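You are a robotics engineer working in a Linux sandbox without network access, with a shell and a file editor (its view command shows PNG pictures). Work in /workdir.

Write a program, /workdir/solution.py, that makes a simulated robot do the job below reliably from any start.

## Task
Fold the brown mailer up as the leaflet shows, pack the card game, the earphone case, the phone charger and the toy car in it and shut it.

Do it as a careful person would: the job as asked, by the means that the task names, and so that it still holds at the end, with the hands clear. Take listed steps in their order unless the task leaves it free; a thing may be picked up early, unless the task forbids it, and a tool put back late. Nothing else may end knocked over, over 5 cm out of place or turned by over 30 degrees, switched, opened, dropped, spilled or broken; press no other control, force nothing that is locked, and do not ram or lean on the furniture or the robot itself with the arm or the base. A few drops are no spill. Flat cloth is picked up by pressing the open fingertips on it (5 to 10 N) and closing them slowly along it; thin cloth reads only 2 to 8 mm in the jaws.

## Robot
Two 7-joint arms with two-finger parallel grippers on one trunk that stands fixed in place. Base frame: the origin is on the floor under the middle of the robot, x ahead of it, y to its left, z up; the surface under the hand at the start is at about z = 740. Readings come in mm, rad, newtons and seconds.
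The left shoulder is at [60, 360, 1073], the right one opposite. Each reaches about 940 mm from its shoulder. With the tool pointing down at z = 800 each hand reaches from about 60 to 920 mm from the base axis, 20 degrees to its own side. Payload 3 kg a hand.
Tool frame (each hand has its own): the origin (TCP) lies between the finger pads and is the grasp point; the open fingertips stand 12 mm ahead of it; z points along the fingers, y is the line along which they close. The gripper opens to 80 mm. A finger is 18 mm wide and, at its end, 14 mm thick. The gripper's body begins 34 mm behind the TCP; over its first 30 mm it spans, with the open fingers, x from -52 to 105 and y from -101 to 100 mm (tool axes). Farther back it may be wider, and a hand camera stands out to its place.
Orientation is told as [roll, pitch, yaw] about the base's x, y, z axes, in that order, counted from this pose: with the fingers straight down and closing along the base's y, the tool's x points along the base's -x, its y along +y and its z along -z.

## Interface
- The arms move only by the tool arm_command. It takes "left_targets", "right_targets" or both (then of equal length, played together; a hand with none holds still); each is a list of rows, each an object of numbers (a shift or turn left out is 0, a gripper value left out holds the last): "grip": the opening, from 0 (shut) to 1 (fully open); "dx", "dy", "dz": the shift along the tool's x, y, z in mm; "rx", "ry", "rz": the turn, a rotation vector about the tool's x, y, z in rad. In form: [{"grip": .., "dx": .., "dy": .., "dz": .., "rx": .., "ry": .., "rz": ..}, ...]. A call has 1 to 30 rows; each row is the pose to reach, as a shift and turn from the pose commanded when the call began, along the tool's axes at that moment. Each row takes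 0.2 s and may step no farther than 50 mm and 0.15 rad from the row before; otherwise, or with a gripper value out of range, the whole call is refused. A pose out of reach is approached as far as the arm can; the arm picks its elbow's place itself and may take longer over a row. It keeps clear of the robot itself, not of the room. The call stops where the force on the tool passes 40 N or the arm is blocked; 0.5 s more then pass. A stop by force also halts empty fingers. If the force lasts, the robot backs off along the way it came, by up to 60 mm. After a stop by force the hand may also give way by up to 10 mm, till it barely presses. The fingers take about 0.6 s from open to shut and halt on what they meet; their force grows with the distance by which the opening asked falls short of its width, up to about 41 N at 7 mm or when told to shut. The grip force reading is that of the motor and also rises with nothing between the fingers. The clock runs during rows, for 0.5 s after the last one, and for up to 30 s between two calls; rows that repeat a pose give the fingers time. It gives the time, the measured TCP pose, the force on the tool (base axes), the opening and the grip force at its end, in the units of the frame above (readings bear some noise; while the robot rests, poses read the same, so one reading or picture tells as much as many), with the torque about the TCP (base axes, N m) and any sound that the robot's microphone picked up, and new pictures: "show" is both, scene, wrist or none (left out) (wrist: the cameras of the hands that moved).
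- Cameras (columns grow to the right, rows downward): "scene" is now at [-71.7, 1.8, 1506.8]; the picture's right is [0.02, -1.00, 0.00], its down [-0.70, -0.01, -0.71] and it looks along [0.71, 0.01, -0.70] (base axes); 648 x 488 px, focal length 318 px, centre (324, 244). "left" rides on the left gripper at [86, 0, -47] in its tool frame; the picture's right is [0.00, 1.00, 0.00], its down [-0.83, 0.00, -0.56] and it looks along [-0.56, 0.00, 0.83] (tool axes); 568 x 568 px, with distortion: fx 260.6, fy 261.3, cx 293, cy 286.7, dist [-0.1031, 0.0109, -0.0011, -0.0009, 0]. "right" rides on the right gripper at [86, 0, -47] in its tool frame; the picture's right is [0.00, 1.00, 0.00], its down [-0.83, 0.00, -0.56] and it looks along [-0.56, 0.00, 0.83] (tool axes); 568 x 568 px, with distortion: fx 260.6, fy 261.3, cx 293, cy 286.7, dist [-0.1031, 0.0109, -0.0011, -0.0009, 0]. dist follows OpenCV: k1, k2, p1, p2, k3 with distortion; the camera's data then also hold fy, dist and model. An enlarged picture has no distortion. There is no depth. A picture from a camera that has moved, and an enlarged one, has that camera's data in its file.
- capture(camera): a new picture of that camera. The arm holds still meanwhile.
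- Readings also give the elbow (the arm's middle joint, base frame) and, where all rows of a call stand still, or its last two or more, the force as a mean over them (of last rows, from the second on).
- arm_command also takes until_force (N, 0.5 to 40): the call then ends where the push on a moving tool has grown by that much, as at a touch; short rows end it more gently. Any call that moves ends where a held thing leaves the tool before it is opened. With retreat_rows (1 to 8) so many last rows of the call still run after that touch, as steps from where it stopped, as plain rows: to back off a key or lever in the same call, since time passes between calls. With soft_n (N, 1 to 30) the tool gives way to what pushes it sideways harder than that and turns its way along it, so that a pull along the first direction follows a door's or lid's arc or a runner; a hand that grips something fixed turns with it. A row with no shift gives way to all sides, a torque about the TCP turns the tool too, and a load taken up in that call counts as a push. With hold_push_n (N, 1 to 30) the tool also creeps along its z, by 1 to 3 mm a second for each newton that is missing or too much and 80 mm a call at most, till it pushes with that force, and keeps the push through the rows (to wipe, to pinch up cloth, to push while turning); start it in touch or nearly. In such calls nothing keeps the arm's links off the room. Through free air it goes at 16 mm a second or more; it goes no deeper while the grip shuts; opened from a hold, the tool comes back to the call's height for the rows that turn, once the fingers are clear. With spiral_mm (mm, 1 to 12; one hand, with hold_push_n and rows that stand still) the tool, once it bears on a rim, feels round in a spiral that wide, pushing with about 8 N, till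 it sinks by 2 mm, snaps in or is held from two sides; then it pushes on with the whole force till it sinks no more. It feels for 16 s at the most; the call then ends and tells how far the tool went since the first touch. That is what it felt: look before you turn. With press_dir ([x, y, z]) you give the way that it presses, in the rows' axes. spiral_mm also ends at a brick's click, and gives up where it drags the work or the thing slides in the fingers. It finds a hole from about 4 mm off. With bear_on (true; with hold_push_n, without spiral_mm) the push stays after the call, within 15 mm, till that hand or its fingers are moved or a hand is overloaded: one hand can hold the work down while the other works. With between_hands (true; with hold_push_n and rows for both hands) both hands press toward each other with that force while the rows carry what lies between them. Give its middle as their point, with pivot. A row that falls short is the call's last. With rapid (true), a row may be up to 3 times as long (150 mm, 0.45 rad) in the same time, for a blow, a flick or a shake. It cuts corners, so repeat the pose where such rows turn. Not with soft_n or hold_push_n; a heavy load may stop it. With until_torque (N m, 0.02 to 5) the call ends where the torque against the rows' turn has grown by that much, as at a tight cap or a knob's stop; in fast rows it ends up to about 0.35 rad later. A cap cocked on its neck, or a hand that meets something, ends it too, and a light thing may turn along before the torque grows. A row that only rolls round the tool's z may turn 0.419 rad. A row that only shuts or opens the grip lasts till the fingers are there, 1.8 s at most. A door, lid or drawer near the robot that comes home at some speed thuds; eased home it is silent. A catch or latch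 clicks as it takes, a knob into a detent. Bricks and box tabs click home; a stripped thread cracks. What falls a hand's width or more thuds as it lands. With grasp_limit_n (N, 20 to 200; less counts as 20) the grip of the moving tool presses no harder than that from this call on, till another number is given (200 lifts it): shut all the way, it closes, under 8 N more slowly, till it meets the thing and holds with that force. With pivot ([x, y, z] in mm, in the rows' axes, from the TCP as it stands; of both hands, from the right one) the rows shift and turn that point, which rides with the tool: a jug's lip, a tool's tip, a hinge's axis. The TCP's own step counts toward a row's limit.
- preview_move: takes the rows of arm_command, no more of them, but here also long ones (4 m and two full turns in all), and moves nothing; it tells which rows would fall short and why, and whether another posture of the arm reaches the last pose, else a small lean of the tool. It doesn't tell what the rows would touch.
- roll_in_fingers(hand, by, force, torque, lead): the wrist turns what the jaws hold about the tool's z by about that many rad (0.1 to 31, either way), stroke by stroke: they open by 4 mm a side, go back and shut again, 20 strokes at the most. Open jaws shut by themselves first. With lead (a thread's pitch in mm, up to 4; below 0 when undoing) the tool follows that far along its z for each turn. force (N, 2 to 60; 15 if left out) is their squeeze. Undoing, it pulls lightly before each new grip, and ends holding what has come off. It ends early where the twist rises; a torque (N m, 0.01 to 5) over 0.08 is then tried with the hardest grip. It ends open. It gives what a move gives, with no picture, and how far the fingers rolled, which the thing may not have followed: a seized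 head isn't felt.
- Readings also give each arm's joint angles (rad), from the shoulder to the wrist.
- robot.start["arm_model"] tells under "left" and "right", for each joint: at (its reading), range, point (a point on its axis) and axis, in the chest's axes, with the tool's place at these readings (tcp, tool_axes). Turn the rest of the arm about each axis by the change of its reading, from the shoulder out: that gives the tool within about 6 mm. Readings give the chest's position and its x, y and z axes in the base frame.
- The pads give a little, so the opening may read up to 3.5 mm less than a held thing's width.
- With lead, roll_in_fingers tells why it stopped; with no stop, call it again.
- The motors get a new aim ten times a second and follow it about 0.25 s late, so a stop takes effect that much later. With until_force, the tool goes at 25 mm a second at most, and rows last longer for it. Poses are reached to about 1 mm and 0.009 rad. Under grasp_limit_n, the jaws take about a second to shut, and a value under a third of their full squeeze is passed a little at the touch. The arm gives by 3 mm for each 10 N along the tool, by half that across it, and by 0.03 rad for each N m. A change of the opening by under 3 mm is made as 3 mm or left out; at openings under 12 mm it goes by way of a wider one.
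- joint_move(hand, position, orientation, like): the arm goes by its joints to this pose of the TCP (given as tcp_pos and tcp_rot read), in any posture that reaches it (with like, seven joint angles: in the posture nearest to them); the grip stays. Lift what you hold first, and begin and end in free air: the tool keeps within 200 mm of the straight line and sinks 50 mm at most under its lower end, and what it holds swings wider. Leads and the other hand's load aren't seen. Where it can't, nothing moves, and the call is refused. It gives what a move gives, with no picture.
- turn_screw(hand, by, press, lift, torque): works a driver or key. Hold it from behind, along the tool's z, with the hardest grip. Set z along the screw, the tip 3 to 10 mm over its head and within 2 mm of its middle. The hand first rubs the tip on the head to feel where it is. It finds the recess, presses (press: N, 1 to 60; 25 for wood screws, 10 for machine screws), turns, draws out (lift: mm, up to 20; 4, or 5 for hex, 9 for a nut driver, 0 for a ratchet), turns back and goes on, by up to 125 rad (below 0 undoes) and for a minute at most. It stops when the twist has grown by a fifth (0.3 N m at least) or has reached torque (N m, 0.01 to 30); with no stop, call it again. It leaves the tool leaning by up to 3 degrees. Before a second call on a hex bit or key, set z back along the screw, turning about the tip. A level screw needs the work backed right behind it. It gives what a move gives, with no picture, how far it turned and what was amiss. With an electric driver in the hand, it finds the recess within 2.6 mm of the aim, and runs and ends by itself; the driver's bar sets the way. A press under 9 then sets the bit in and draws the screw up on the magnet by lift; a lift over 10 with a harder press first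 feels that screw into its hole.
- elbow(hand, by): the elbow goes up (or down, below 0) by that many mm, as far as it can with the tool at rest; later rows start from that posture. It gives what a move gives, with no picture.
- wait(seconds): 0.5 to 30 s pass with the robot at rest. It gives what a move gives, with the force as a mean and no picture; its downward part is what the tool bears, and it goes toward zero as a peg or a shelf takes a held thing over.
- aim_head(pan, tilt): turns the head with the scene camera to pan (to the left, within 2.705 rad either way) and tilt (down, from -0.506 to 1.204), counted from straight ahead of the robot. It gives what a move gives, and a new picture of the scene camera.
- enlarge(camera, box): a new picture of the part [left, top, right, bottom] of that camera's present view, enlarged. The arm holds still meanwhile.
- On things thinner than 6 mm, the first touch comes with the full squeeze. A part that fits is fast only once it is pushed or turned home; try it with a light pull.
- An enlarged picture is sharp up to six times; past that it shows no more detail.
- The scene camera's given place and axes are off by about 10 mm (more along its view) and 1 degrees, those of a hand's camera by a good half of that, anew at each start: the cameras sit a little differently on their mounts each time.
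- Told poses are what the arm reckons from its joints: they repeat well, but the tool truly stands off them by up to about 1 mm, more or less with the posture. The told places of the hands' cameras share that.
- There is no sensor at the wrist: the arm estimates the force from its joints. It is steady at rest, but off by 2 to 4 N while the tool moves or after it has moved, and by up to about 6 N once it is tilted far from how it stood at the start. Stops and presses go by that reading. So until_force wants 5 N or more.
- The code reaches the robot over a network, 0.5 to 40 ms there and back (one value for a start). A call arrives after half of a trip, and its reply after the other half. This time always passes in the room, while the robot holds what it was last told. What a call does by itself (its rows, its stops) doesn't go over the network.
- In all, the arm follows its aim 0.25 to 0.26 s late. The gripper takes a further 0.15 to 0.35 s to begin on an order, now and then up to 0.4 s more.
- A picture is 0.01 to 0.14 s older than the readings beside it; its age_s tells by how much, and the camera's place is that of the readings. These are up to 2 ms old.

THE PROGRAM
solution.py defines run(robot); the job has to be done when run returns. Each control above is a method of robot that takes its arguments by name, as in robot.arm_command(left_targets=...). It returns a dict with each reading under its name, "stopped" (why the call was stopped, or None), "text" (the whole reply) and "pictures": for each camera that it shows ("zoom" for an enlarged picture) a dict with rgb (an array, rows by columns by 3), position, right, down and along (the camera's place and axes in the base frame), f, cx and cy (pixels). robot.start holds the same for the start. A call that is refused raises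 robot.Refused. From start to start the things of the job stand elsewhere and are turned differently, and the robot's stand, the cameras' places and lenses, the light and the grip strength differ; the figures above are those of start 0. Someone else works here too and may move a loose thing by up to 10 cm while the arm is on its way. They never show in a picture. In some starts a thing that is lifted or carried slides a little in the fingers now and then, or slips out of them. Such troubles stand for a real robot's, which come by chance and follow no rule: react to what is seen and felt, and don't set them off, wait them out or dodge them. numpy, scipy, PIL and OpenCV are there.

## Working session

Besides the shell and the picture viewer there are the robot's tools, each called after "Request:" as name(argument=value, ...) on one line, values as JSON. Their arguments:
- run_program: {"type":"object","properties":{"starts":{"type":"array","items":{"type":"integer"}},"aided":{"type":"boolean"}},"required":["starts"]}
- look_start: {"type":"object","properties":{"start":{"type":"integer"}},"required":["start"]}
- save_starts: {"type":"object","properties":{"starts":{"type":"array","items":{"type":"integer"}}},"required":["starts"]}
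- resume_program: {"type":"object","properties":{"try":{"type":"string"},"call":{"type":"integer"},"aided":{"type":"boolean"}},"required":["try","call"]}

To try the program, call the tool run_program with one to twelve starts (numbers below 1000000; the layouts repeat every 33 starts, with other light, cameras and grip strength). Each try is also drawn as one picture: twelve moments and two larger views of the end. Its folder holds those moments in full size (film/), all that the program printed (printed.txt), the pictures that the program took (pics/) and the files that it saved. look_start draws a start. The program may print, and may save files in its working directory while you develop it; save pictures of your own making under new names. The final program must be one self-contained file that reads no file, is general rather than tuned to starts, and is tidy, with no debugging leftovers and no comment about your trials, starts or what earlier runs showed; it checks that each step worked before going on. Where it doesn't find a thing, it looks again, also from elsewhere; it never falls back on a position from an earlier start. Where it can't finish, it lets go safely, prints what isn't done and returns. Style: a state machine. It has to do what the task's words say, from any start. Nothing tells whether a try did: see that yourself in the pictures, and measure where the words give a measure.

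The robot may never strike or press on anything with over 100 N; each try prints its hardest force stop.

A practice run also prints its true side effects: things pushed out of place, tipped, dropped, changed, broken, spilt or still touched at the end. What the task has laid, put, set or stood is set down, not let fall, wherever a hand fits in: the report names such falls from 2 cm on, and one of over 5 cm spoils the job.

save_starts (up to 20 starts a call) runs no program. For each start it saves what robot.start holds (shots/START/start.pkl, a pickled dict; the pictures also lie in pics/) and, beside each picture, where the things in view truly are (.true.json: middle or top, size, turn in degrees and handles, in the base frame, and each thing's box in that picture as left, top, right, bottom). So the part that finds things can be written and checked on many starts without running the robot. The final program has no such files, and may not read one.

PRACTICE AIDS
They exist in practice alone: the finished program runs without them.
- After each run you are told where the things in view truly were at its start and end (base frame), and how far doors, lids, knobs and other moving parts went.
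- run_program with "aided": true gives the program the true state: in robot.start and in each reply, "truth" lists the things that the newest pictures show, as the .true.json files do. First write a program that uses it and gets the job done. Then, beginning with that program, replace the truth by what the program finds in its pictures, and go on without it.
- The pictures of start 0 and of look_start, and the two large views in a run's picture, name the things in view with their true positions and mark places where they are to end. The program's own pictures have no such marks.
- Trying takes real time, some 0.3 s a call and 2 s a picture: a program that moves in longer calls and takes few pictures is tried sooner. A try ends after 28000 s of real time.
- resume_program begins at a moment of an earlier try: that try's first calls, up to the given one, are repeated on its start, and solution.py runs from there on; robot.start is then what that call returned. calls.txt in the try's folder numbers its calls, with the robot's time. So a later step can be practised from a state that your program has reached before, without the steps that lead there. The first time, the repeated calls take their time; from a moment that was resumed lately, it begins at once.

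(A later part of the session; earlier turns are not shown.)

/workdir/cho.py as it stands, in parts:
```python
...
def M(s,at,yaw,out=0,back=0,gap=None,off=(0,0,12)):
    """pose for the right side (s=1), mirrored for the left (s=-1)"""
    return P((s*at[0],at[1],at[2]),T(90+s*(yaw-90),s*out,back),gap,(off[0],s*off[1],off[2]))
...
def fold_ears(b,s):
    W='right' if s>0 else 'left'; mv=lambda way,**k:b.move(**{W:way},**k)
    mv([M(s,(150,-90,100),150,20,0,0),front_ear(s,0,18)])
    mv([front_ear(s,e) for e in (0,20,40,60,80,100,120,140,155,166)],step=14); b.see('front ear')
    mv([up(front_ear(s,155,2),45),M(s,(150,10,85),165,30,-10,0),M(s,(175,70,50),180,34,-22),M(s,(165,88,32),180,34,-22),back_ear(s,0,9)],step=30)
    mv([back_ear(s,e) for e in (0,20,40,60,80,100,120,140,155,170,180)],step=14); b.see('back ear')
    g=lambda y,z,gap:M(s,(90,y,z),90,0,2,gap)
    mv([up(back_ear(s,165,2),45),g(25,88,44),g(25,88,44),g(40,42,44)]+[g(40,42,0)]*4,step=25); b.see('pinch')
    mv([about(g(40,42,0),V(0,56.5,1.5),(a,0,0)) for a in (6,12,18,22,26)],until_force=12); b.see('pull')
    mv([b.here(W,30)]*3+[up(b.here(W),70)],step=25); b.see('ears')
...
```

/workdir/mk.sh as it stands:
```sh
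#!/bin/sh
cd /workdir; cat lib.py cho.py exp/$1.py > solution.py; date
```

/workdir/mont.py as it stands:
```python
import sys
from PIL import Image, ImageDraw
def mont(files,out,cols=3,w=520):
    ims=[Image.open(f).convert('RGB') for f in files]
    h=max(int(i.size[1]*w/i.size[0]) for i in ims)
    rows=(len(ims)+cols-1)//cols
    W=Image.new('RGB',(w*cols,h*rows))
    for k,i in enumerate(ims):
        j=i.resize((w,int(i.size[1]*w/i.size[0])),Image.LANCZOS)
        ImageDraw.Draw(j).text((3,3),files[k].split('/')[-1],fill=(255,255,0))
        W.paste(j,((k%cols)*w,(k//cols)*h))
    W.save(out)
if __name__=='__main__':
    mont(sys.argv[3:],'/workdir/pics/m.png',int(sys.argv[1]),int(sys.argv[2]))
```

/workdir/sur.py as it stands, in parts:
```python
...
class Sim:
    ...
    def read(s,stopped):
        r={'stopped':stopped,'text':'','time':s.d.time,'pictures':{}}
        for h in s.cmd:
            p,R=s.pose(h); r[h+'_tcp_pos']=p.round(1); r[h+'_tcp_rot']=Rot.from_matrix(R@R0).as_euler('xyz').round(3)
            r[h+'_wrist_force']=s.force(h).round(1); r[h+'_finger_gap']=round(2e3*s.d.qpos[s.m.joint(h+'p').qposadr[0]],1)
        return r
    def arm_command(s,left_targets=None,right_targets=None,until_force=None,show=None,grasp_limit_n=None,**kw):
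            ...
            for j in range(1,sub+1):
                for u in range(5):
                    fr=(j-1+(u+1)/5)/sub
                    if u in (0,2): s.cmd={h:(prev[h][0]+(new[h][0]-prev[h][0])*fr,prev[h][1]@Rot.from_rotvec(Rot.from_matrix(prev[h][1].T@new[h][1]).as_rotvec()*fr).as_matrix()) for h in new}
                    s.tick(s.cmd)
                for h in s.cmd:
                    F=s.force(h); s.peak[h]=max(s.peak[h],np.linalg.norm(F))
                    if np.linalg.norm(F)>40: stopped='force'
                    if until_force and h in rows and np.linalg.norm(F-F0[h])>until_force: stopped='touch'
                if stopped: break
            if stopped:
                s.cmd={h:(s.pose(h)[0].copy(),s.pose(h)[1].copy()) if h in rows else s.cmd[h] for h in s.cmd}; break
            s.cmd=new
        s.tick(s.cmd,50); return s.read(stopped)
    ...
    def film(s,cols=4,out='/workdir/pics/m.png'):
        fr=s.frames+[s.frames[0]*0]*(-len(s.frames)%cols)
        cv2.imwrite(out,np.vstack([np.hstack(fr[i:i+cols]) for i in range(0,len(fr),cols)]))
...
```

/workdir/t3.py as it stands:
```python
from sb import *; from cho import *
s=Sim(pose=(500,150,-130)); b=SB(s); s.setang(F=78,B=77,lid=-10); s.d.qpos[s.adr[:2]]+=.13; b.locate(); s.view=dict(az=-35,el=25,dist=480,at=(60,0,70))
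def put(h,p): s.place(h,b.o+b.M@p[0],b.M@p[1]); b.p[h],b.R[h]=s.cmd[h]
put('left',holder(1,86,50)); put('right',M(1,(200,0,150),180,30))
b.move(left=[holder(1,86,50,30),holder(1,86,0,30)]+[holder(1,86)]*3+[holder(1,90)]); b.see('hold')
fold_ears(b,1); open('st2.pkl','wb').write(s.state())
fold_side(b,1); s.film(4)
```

```bash
cd /workdir; python - <<'E'
s=open('sur.py').read()
s=s.replace("np.linalg.norm(F-F0[h])>until_force","(F0[h]-F)@(new[h][0]-prev[h][0])>until_force*max(1e-6,np.linalg.norm(new[h][0]-prev[h][0]))")
open('sur.py','w').write(s)
s=open('cho.py').read()
s=s.replace("g=lambda y,z,gap:M(s,(90,y,z),90,0,2,gap)","g=lambda y,z,gap:M(s,(91,y,z),90,0,2,gap)")
open('cho.py','w').write(s)
E
python t3.py; ./mk.sh e18
```

```text
hold     t2 d(-0 1 1) yaw-129 tilt0 F=90 B=82 lid=-10 | pk 15 0
front ear t8 d(1 1 1) yaw-130 tilt0 F=89 B=81 lid=-10 RFe=175 | pk 14 7
back ear t16 d(1 1 1) yaw-129 tilt0 F=90 B=65 lid=-10 RFe=90 RBe=161 | pk 15 5
pinch    t19 d(2 2 1) yaw-130 tilt0 F=89 B=66 lid=-10 RFe=90 RBe=90 | pk 18 18
pull     t20 d(2 2 1) yaw-130 tilt0 F=89 B=91 lid=-10 RFe=90 RBe=91 | pk 19 16
ears     t22 d(2 2 1) yaw-130 tilt0 F=89 B=81 lid=-10 RFe=90 RBe=84 | pk 13 2
up       t29 d(2 2 1) yaw-130 tilt0 F=89 B=81 lid=-10 RFe=90 RBe=86 Ro=74 Rt=30 Ri=24 | pk 13 2
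over     t31 d(2 3 1) yaw-130 tilt0 F=89 B=80 lid=-10 RFe=90 RBe=89 Ro=89 Rt=57 Ri=44 | pk 13 3
160      t32 d(-0 2 1) yaw-129 tilt0 F=89 B=81 lid=-10 RFe=90 RBe=89 Ro=88 Rt=66 Ri=92 | pk 14 17
click    t34 d(-1 2 1) yaw-129 tilt0 F=90 B=82 lid=-5 RFe=89 RBe=90 Ro=89 Rt=90 Ri=90 | pk 16 13 R
done     t35 d(-1 1 1) yaw-129 tilt0 F=91 B=82 lid=-3 RFe=89 RBe=89 Ro=89 Rt=89 Ri=90 | pk 19 0 R
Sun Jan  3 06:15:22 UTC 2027
```

Request:
resume_program(try="runs/024_start3", call=11, aided=true)

```text
start 3: the program ran to its end; ended at 120 s after 61 calls; force stops 0; side effects: parcel front is still touched; picture: runs/028_start3/film.png
truly, at the start (base frame, mm): brown mailer middle [608.0, 56.0, 741.0], turned 3.0 degrees; card game middle [704.0, -373.0, 753.0], turned -151.0 degrees; brown mailer inside top [608.0, 60.0, 743.0], turned 3.0 degrees; earphone case middle [769.0, -326.0, 755.0], turned -60.0 degrees; phone charger middle [717.0, -245.0, 755.0], turned -66.0 degrees; toy car middle [646.0, -288.0, 754.0], turned -50.0 degrees; brown mailer back wall middle [603.0, 142.0, 741.0], turned to -0.0 degrees (shut 90.0, open 0.0); brown mailer lid middle [598.0, 225.0, 741.0], turned to -0.0 degrees (shut 90.0, open 0.0); brown mailer left back ear middle [488.0, 133.0, 741.0], turned to 0.0 degrees (shut 90.0, open 0.0); brown mailer right back ear middle [718.0, 147.0, 741.0], turned to 0.0 degrees (shut 90.0, open 0.0); brown mailer left outer wall middle [486.0, 49.0, 741.0], turned to -0.0 degrees (shut 90.0, open 0.0); brown mailer right outer wall middle [730.0, 64.0, 741.0], turned to -0.0 degrees (shut 90.0, open 0.0); brown mailer front wall middle [613.0, -29.0, 741.0], turned to 0.0 degrees (shut 90.0, open 0.0); brown mailer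 left lid wing middle [495.0, 220.0, 741.0], turned to 0.0 degrees (shut 90.0, open 0.0); brown mailer right lid wing middle [701.0, 233.0, 741.0], turned to 0.0 degrees (shut 90.0, open 0.0); brown mailer left wall top middle [453.0, 47.0, 741.0], turned to -0.0 degrees (shut 90.0, open 0.0)
truly, at the end (base frame, mm): brown mailer middle [497.0, 150.0, 742.0], turned -130.0 degrees; card game middle [704.0, -373.0, 753.0], turned -151.0 degrees; brown mailer inside top [500.0, 148.0, 743.0], turned -130.0 degrees; earphone case middle [769.0, -326.0, 755.0], turned -60.0 degrees; phone charger middle [717.0, -245.0, 755.0], turned -66.0 degrees; toy car middle [646.0, -288.0, 754.0], turned -50.0 degrees; brown mailer right wall top middle [439.0, 81.0, 801.0], turned to 69.5 degrees (shut 90.0, open 0.0); brown mailer left front ear middle [520.0, 279.0, 769.0], turned to -19.1 degrees (shut 90.0, open 0.0); brown mailer right inner wall middle [441.0, 84.0, 773.0], turned to 109.1 degrees (shut 90.0, open 0.0); brown mailer right outer wall middle [437.0, 78.0, 771.0], turned to 89.8 degrees (shut 90.0, open 0.0); brown mailer front wall middle [453.0, 186.0, 770.0], turned to 89.9 degrees (shut 90.0, open 0.0); brown mailer right front ear middle [415.0, 101.0, 769.0], turned to 89.5 degrees (shut 90.0, open 0.0); brown mailer left outer wall middle [575.0, 244.0, 742.0], turned to 0.4 degrees (shut 90.0, open 0.0); brown mailer left wall top middle [596.0, 269.0, 742.0], turned to -0.0 degrees (shut 90.0, open 0.0); brown mailer right back ear middle [483.0, 12.0, 760.0], turned to -1.4 degrees (shut 90.0, open 0.0); brown mailer left inner wall middle [616.0, 293.0, 742.0], turned to -0.0 degrees (shut 90.0, open 0.0)
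truly, parts that move: brown mailer back wall turns from 90 (shut) to 0 (open) degrees: -0 at the start, -0 to 116.7 on the way, 41.9 at the end; brown mailer lid turns from 90 (shut) to 0 (open) degrees: -0 at the start, -0.5 to 34.7 on the way, 13.4 at the end; brown mailer left back ear turns from 90 (shut) to 0 (open) degrees: 0 at the start, 0 to 0 on the way, 0 at the end; brown mailer right back ear turns from 90 (shut) to 0 (open) degrees: 0 at the start, -4.2 to 0 on the way, -1.4 at the end; brown mailer left outer wall turns from 90 (shut) to 0 (open) degrees: -0 at the start, -0.4 to 0.4 on the way, 0.4 at the end; brown mailer right outer wall turns from 90 (shut) to 0 (open) degrees: -0 at the start, -0 to 90.4 on the way, 89.8 at the end; brown mailer front wall turns from 90 (shut) to 0 (open) degrees: 0 at the start, 0 to 150.3 on the way, 89.9 at the end; brown mailer left lid wing turns from 90 (shut) to 0 (open) degrees: 0 at the start, 0 to 0 on the way, 0 at the end
 Li=-0 Ro=1 F=89 B=52 lid=13 LFe=-19 RFe=-15 LBe=0
carried t=78 l[-22. -58.  38.] F[-1.  1.  1.] g3 r[221. 129. 151.] F[ 0.  1. -1.] g0
  TRUTH  ([497.0, 150.0, 742.0], -130.0, 0) Lo=-0 Lt=-0 Li=-0 Ro=1 F=90 B=49 LFe=-19 RFe=-15 LBe=0 Rw=0
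  TRUTH locate ([496.0, 150.0, 742.0], -130.0, 0) Lo=0 Lt=-0 Ro=1 F=88 B=49 lid=13 LFe=-19 RFe=-15 LBe=0 Rw=0
hold t=84 l[-69. -57.  40.] F[-1.  0.  1.] g3 r[200. -60. 150.] F[-0. -0. -0.] g0
  TRUTH  ([496.0, 150.0, 742.0], -130.0, 0) Lo=0 Lt=-0 Li=0 Rt=-0 Ri=0 F=90 B=49 LFe=-19 RFe=-15 LBe=0
  TRUTH locate ([496.0, 150.0, 742.0], -130.0, 0) Lo=0 Lt=-0 Li=0 Rt=-0 Ri=0 F=90 B=49 LFe=-19 RFe=-15 LBe=0
front ear t=90 l[-69. -57.  40.] F[-1. -3.  2.] g3 r[ 56. -35.  32.] F[1. 2. 0.] g0
  TRUTH  ([495.0, 151.0, 742.0], -131.0, 0) Lo=0 Lt=-0 Li=0 Ro=0 Rt=-0 F=90 B=48 LFe=-19 RFe=172 RBe=0
back ear t=97 l[-68. -56.  39.] F[-2.  0.  2.] g3 r[52. 50. 34.] F[ 0. -1. -0.] g0
  TRUTH  ([497.0, 150.0, 742.0], -130.0, 0) Lo=0 Lt=-0 Ro=0 F=90 B=41 lid=13 LFe=-19 RFe=88 RBe=-1 Rw=0
pinch t=101 l[-68. -56.  39.] F[-1.  1.  2.] g3 r[91. 41. 42.] F[ 1. -0.  1.] g0
  TRUTH  ([497.0, 150.0, 742.0], -130.0, 0) Lo=0 Lt=-0 Ro=0 Rt=-0 F=90 B=41 LFe=-19 RFe=88 RBe=-1 Rw=0
pull t=103 l[-68. -56.  39.] F[-2.  0. -0.] g3 r[91. 24. 31.] F[ 1. -1.  0.] g0
  TRUTH  ([497.0, 150.0, 742.0], -130.0, 0) Lo=0 Lt=-0 Ro=0 Rt=-0 Ri=0 F=90 B=41 LFe=-19 RFe=88 RBe=-1
ears t=105 l[-68. -56.  39.] F[-2. -0.  0.] g3 r[ 91.  24. 101.] F[ 1. -0. -0.] g30
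  TRUTH  ([497.0, 150.0, 742.0], -130.0, 0) Lo=0 Lt=-0 Li=-0 Ro=0 Rt=-0 F=90 LFe=-19 RFe=88 RBe=-1 Rw=0
up t=112 l[-69. -56.  39.] F[-2. -0.  1.] g3 r[121.  -6.  83.] F[ 2. -0.  2.] g55
  TRUTH  ([497.0, 150.0, 742.0], -130.0, 0) Lo=0 Lt=-0 Li=-0 Ro=90 Rt=9 Ri=8 F=90 LFe=-19 RFe=90 RBe=-1
over t=115 l[-68. -56.  39.] F[-0.  1.  1.] g3 r[72. -7. 47.] F[ 1. -1.  1.] g59
  TRUTH  ([497.0, 150.0, 742.0], -130.0, 0) Lo=0 Lt=-0 Ro=90 Rt=86 Ri=10 F=90 B=42 LFe=-19 RFe=90 RBe=-1
160 t=116 l[-68. -56.  39.] F[1. 1. 1.] g3 r[83. -8. 22.] F[-1. -1.  2.] g26
  TRUTH  ([496.0, 150.0, 742.0], -130.0, 0) Lo=0 Lt=-0 Ro=90 Rt=100 Ri=58 F=90 B=42 LFe=-19 RFe=90 RBe=-1
click t=118 l[-68. -56.  40.] F[1. 1. 0.] g3 r[89. -7. 25.] F[ 2. -1. 11.] g9
  TRUTH  ([497.0, 150.0, 742.0], -130.0, 0) Lo=0 Lt=-0 Ro=90 Rt=70 Ri=110 F=90 B=42 LFe=-19 RFe=90 RBe=-1
done t=120 l[-68. -56.  40.] F[-1.  1.  1.] g3 r[90. -8. 90.] F[ 0. -1. -0.] g30
  TRUTH  ([497.0, 150.0, 742.0], -130.0, 0) Lo=0 Lt=-0 Li=-0 Ro=90 Rt=70 Ri=109 F=90 LFe=-19 RFe=90 RBe=-1
```

```bash
cd /workdir; head -24 runs/028_start3/printed.txt | cut -c1-220; python mont.py 4 420 $(ls runs/028_start3/pics/*zoom.png | sed -n '5,8p;14p;18,22p')  runs/028_start3/film/11*
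```

```text
F150 t=30 l[51. 14.  6.] F[-3.  2. 23.] g50 r[-69. -23.  22.] F[-4. -5.  8.] g0
  TRUTH  ([454.0, 152.0, 741.0], -1.0, 0) Lo=-0 Lt=-0 Li=-0 Ro=-0 Rt=-0 F=150 B=0 LFe=-42 RFe=-42 RBe=0
F rel t=34 l[ -0. 119.  70.] F[0. 0. 1.] g50 r[ -70. -118.   70.] F[-1.  0. -0.] g0
  TRUTH  ([454.0, 151.0, 742.0], 0.0, 0) Lo=-0 F=88 B=-0 lid=-0 tuck=0 LFe=-19 LBe=0 RBe=0 Lw=0 Rw=0
  TRUTH locate ([454.0, 151.0, 742.0], 0.0, 0) Lo=-0 F=88 B=-0 lid=-0 tuck=0 LFe=-19 LBe=0 RBe=0 Lw=0 Rw=0
B in t=42 l[-63. 122. -12.] F[0. 4. 2.] g0 r[ 46. -10.   7.] F[-4. -4. 18.] g50
  TRUTH  ([454.0, 151.0, 741.0], 0.0, 0) Ro=0 Rt=-0 Ri=0 F=88 B=27 lid=35 RFe=-19 LBe=0 RBe=0 Lw=0
B120 t=45 l[-62.  43.  35.] F[-0.  8.  5.] g0 r[ 46. -10.   7.] F[-3. -5. 18.] g50
  TRUTH  ([454.0, 151.0, 741.0], 0.0, 0) Lo=-0 Ro=0 F=88 B=117 lid=-0 RFe=-19 LBe=0 RBe=0 Lw=0 Rw=0
stop t=50 l[ 10. 108.  35.] F[1. 2. 1.] g0 r[ 11. -69.   6.] F[-1. -0. -0.] g0
  TRUTH  ([454.0, 148.0, 741.0], 0.0, 0) Ro=0 F=88 B=60 lid=15 LFe=-19 RFe=-18 LBe=0 RBe=0 Lw=0 Rw=0
B150 t=60 l[11. 22. 16.] F[0. 6. 4.] g0 r[ 11. -71.   6.] F[-1. -4.  1.] g0
  TRUTH  ([454.0, 140.0, 768.0], 1.0, 29) Lo=-0 Ro=1 Rt=-0 F=115 B=93 lid=3 LFe=-19 RFe=-16 LBe=0 RBe=0
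B rel t=64 l[ 10. 197.  45.] F[1. 0. 1.] g0 r[  11. -119.   78.] F[ 0.  0. -1.] g0
  TRUTH  ([454.0, 148.0, 741.0], 0.0, 0) F=88 B=52 lid=13 tuck=-1 LFe=-19 RFe=-15 LBe=0 RBe=0 Lw=0 Rw=0
  TRUTH locate ([454.0, 148.0, 741.0], 0.0, 0) F=88 B=52 lid=13 tuck=-1 LFe=-19 RFe=-15 LBe=0 RBe=0 Lw=0 Rw=0
grip t=73 l[-22. -58.  38.] F[-0.  1.  1.] g3 r[   1. -250.  151.] F[ 1. -1. -1.] g0
  TRUTH  ([455.0, 147.0, 742.0], 0.0, 0) Lo=-0 Lt=-0 Li=-0 Ro=1 F=89 B=52 lid=13 LFe=-19 RFe=-15 LBe=0
carried t=78 l[-22. -58.  38.] F[-1.  1.  1.] g3 r[221. 129. 151.] F[ 0.  1. -1.] g0
  TRUTH  ([497.0, 150.0, 742.0], -130.0, 0) Lo=-0 Lt=-0 Li=-0 Ro=1 F=90 B=49 LFe=-19 RFe=-15 LBe=0 Rw=0
  TRUTH locate ([496.0, 150.0, 742.0], -130.0, 0) Lo=0 Lt=-0 Ro=1 F=88 B=49 lid=13 LFe=-19 RFe=-15 LBe=0 Rw=0
hold t=84 l[-69. -57.  40.] F[-1.  0.  1.] g3 r[200. -60. 150.] F[-0. -0. -0.] g0
  TRUTH  ([496.0, 150.0, 742.0], -130.0, 0) Lo=0 Lt=-0 Li=0 Rt=-0 Ri=0 F=90 B=49 LFe=-19 RFe=-15 LBe=0
  TRUTH locate ([496.0, 150.0, 742.0], -130.0, 0) Lo=0 Lt=-0 Li=0 Rt=-0 Ri=0 F=90 B=49 LFe=-19 RFe=-15 LBe=0
```

View /workdir/pics/m.png

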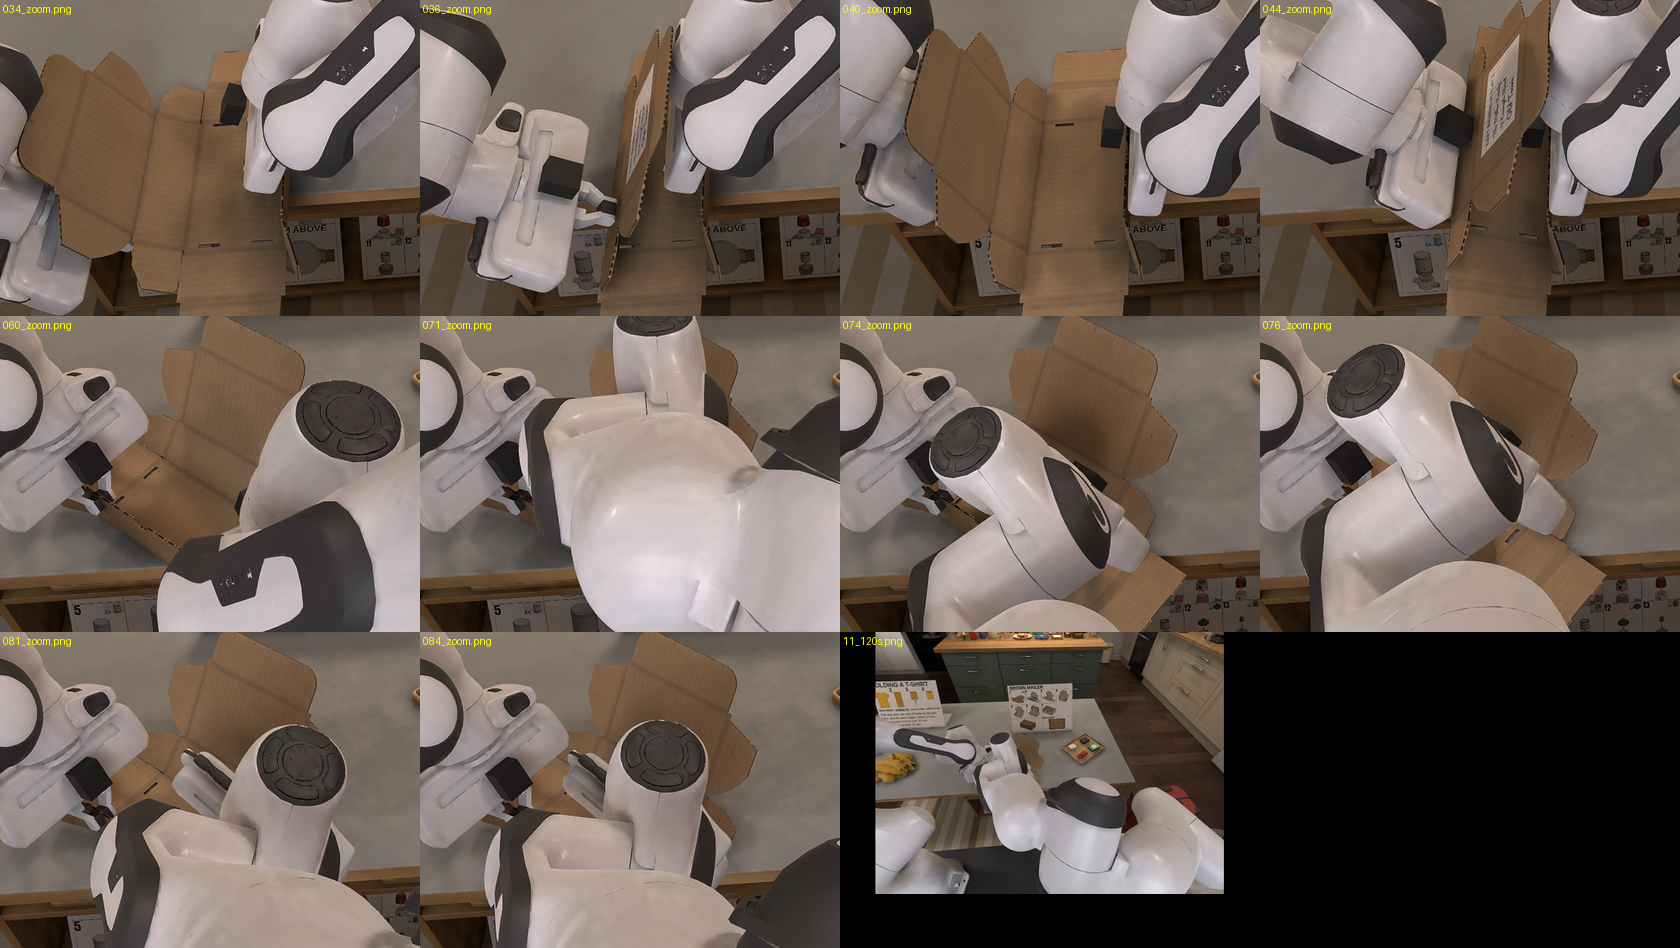

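```bash
cd /workdir
python -c "
import cv2
im=cv2.imread('runs/028_start3/film.png'); cv2.imwrite('pics/m.png',cv2.resize(im[600:],None,fx=1.3,fy=1.3,interpolation=cv2.INTER_CUBIC))"; grep -c TXT runs/028_start3/printed.txt; tail -5 runs/028_start3/calls.txt
```

```text
0
68 116.0 s enlarge
69 117.5 s arm_command
70 117.5 s enlarge
71 119.9 s arm_command
72 119.9 s enlarge
```

View /workdir/pics/m.png

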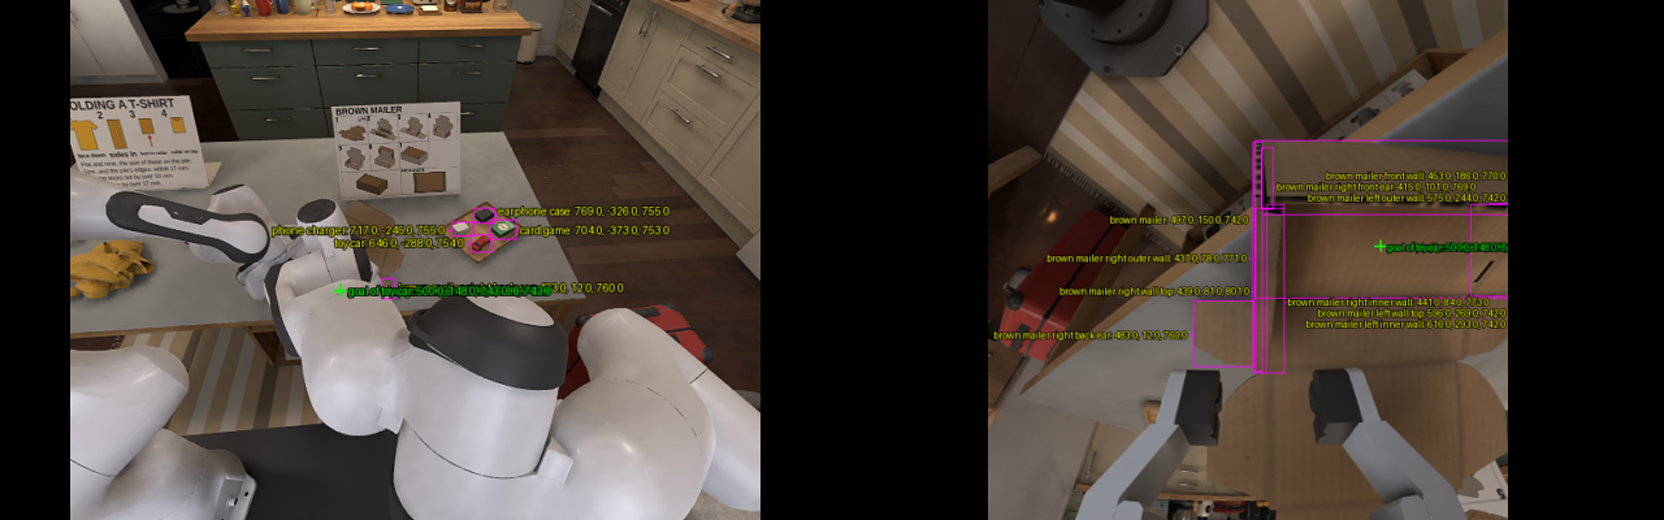

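```bash
cd /workdir && ls && cat lib.py
```

```text
__pycache__
cho.py
exp
fithand.py
geo.py
lib.py
lib0.py
mk.sh
mont.py
pics
rect.py
runs
sb.py
shots
solution.py
st1.pkl
st2.pkl
start0
sur.py
t0.py
t1.py
t2.py
t3.py
top.py
import numpy as np, cv2
from scipy.spatial.transform import Rotation as Rot
np.set_printoptions(precision=1,suppress=True,linewidth=200)
R0=np.diag([-1.,1,-1])
D=np.pi/180
def rpy2R(r): return Rot.from_euler('xyz',r).as_matrix()@R0
def R2rpy(R): return Rot.from_matrix(R@R0).as_euler('xyz')
def rv(v): return Rot.from_rotvec(v).as_matrix()
def Rz(a): return rv([0,0,a*D])
def Rx(a): return rv([a*D,0,0])
def Ry(a): return rv([0,a*D,0])
def V(*a): return np.array(a,float)
def logR(R): return Rot.from_matrix(R).as_rotvec()
HANDS=('left','right')
SH={'left outer wall':'Lo','left wall top':'Lt','left inner wall':'Li','right outer wall':'Ro','right wall top':'Rt','right inner wall':'Ri',
 'front wall':'F','back wall':'B','lid':'lid','tuck flap':'tuck','left front ear':'LFe','right front ear':'RFe','left back ear':'LBe','right back ear':'RBe','left lid wing':'Lw','right lid wing':'Rw'}
class Bot:
    def __init__(s,robot):
        s.r=robot; s.last=robot.start; s.p={}; s.R={}; s.g={}
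        for h in HANDS: s.sync(h); s.g[h]=None
        s.o=V(0,0,740); s.M=np.eye(3); s.ang={}; s.n=0
    def sync(s,h):
        s.p[h]=np.array(s.last[h+'_tcp_pos'],float); s.R[h]=rpy2R(s.last[h+'_tcp_rot'])
    def frame(s,x,y,yaw): s.o=V(x,y,740); s.M=Rz(yaw)
    def W(s,tip,R,off=(0,0,12)):
        """pose of tcp in base, for tool point off at tip (mailer frame)"""
        Rw=s.M@R
        return s.o+s.M@np.array(tip,float)-Rw@np.array(off,float),Rw
    def tip(s,h,off=(0,0,12)):
        p=np.array(s.last[h+'_tcp_pos']); R=rpy2R(s.last[h+'_tcp_rot'])
        return s.M.T@(p+R@np.array(off,float)-s.o)
    def F(s,h): return s.M.T@np.array(s.last[h+'_wrist_force'])
    def dense(s,h,way,step,turn):
        out=[]; p,R=s.p[h],s.R[h]; cnt=[]
        for w in way:
            d=np.linalg.norm(w[0]-p); a=np.linalg.norm(logR(R.T@w[1]))
            cnt.append(int(max(np.ceil(d/step-1e-6),np.ceil(a/turn-1e-6),1))); p,R=w[0],w[1]
        return cnt
    def run(s,ways,step=40,turn=.13,say=True,tag='',**kw):
        cn=[s.dense(h,w,step,turn) for h,w in ways.items()]
        cnt=np.max(cn,0); seq={}
        for h,way in ways.items():
            p,R=s.p[h],s.R[h]; seq[h]=[]
            for w,n in zip(way,cnt):
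                r=logR(R.T@w[1])
                for i in range(1,n+1):
                    seq[h].append((p+(w[0]-p)*i/n,R@rv(r*i/n),w[2] if len(w)>2 else None))
                p,R=w[0],w[1]
        N=int(sum(cnt)); k=0
        while k<N:
            m=min(30,N-k)
            for h in ways:
                for j in range(m):
                    if np.linalg.norm(logR(s.R[h].T@seq[h][k+j][1]))>2.9: m=j; break
            args={}
            for h in ways:
                rows=[]
                for p,R,g in seq[h][k:k+m]:
                    row=dict(zip(('dx','dy','dz','rx','ry','rz'),map(float,np.r_[s.R[h].T@(p-s.p[h]),logR(s.R[h].T@R)])))
                    if g is not None: row['grip']=float(np.clip(g/80,0,1)); s.g[h]=g
                    rows.append(row)
                args[h+'_targets']=rows
            s.last=r=s.r.arm_command(**args,**kw); k+=m
            bad=r['stopped'] is not None
            for h in ways:
                s.p[h],s.R[h]=seq[h][k-1][:2]
                e=np.linalg.norm(np.array(r[h+'_tcp_pos'])-s.p[h]); ea=np.linalg.norm(logR(s.R[h].T@rpy2R(r[h+'_tcp_rot'])))
                if bad or e>22 or ea>.1 or 'hold_push_n' in kw or 'soft_n' in kw:
                    if not bad and 'hold_push_n' not in kw and 'soft_n' not in kw: print('   OFF',h,round(e,1),round(ea,3))
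                    s.sync(h)
            extra=[l for l in r['text'].split('\n') if l and not l.startswith(('left_','right_','time:','chest ','head ','left joints allow','right joints allow'))]
            extra=[l.replace('the commanded pose now lies on the row\'s line, as far along as the tool got','').replace('the force on the tool changed by as much as was asked','touch')[:200] for l in extra]
            if extra: print('   TXT',extra)
            if bad: break
        if say: print(tag,'t=%.0f'%r['time'],*[f"{h[0]} tip{s.tip(h)} F{s.F(h)} g{r[h+'_finger_gap']}" for h in ways])
        return r
    def go(s,h,*way,**kw): return s.run({h:way},**kw)
    def to(s,h,tip,R,g=None,off=(0,0,12),**kw): return s.run({h:[s.W(tip,R,off)+(g,)]},**kw)
    def wait(s,t): s.last=s.r.wait(seconds=t)
    def truth(s,r,say=True,tag=''):
        a={}; pose=None
        for t in r.get('truth',[]):
            n=t['name']
            if n=='brown mailer': pose=t
            if n[13:] in SH: a[SH[n[13:]]]=t['now']
        s.ang.update(a); s.things={t['name']:t for t in r.get('truth',[])}
        if pose: s.pose=pose
        if say: print('  TRUTH',tag,(pose['centre'],pose['yaw'],pose['tilt']) if pose else None,' '.join(f'{k}={a[k]:.0f}' for k in SH.values() if k in a))
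        return a
    def look(s,tag='',size=200,reframe=False,cam='scene',at=(0,40,40)):
        if cam=='scene':
            if not hasattr(s,'sc'): s.sc=s.r.capture(camera='scene')['pictures']['scene']
            c=s.sc; d=s.o+s.M@np.array(at,float)-c['position']; z=d@c['along']
            u=c['cx']+c['f']*(d@c['right'])/z; v=c['cy']+c['f']*(d@c['down'])/z
            r=s.r.enlarge(camera='scene',box=[int(u-size/2),int(v-size*.375),int(u+size/2),int(v+size*.375)])
        else: r=s.r.capture(camera=cam)
        a=s.truth(r,tag=tag)
        if reframe: s.frame(s.pose['centre'][0],s.pose['centre'][1],s.pose['yaw'])
        return a
def T(yaw=0,lx=0,ly=0):
    """tool orientation in the mailer frame: yaw 0 = camera toward -x, closing along y; lean: body leans toward +x by lx, +y by ly (deg)"""
    return rv([-ly*D,lx*D,0])@Rz(yaw)@R0
def _move(s,step=40,turn=.13,**kw):
    ways={h:[(s.o+s.M@w[0],s.M@w[1],w[2]) for w in kw.pop(h)] for h in ('left','right') if h in kw}
    n=max(map(len,ways.values()))
    ways={h:w+[w[-1]]*(n-len(w)) for h,w in ways.items()}
    r=s.run(ways,step=step,turn=turn,say=False,**kw)
    if r['stopped'] and 'until_force' not in kw and getattr(s,'strict',True): s.see('STOP'); raise Halt()
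    return r
def _dense(s,h,way,step,turn):
    st=np.resize(step,len(way)) if np.ndim(step) else [step]*len(way); p,R=s.p[h],s.R[h]; cnt=[]
    for w,t in zip(way,st):
        cnt.append(int(max(np.ceil(np.linalg.norm(w[0]-p)/t-1e-6),np.ceil(np.linalg.norm(logR(R.T@w[1]))/turn-1e-6),1))); p,R=w[0],w[1]
    return cnt
def _see(s,tag,size=180,**kw):
    print(tag,'t=%.0f'%s.last['time'],*[f"{h[0]}{s.tip(h).round()} F{s.F(h).round()} g{s.last[h+'_finger_gap']:.0f}" for h in HANDS])
    s.look('',size=size)
def _locate(s):
    s.look('locate',reframe=True)
Bot.here=lambda s,h,g=None:(s.M.T@(s.p[h]-s.o),s.M.T@s.R[h],g)
class Halt(Exception): pass
Bot.move=_move; Bot.dense=_dense; Bot.see=_see; Bot.locate=_locate
def run(robot):
    b=Bot(robot)
    try: main(b,robot)
    except Halt: print('halted')
```

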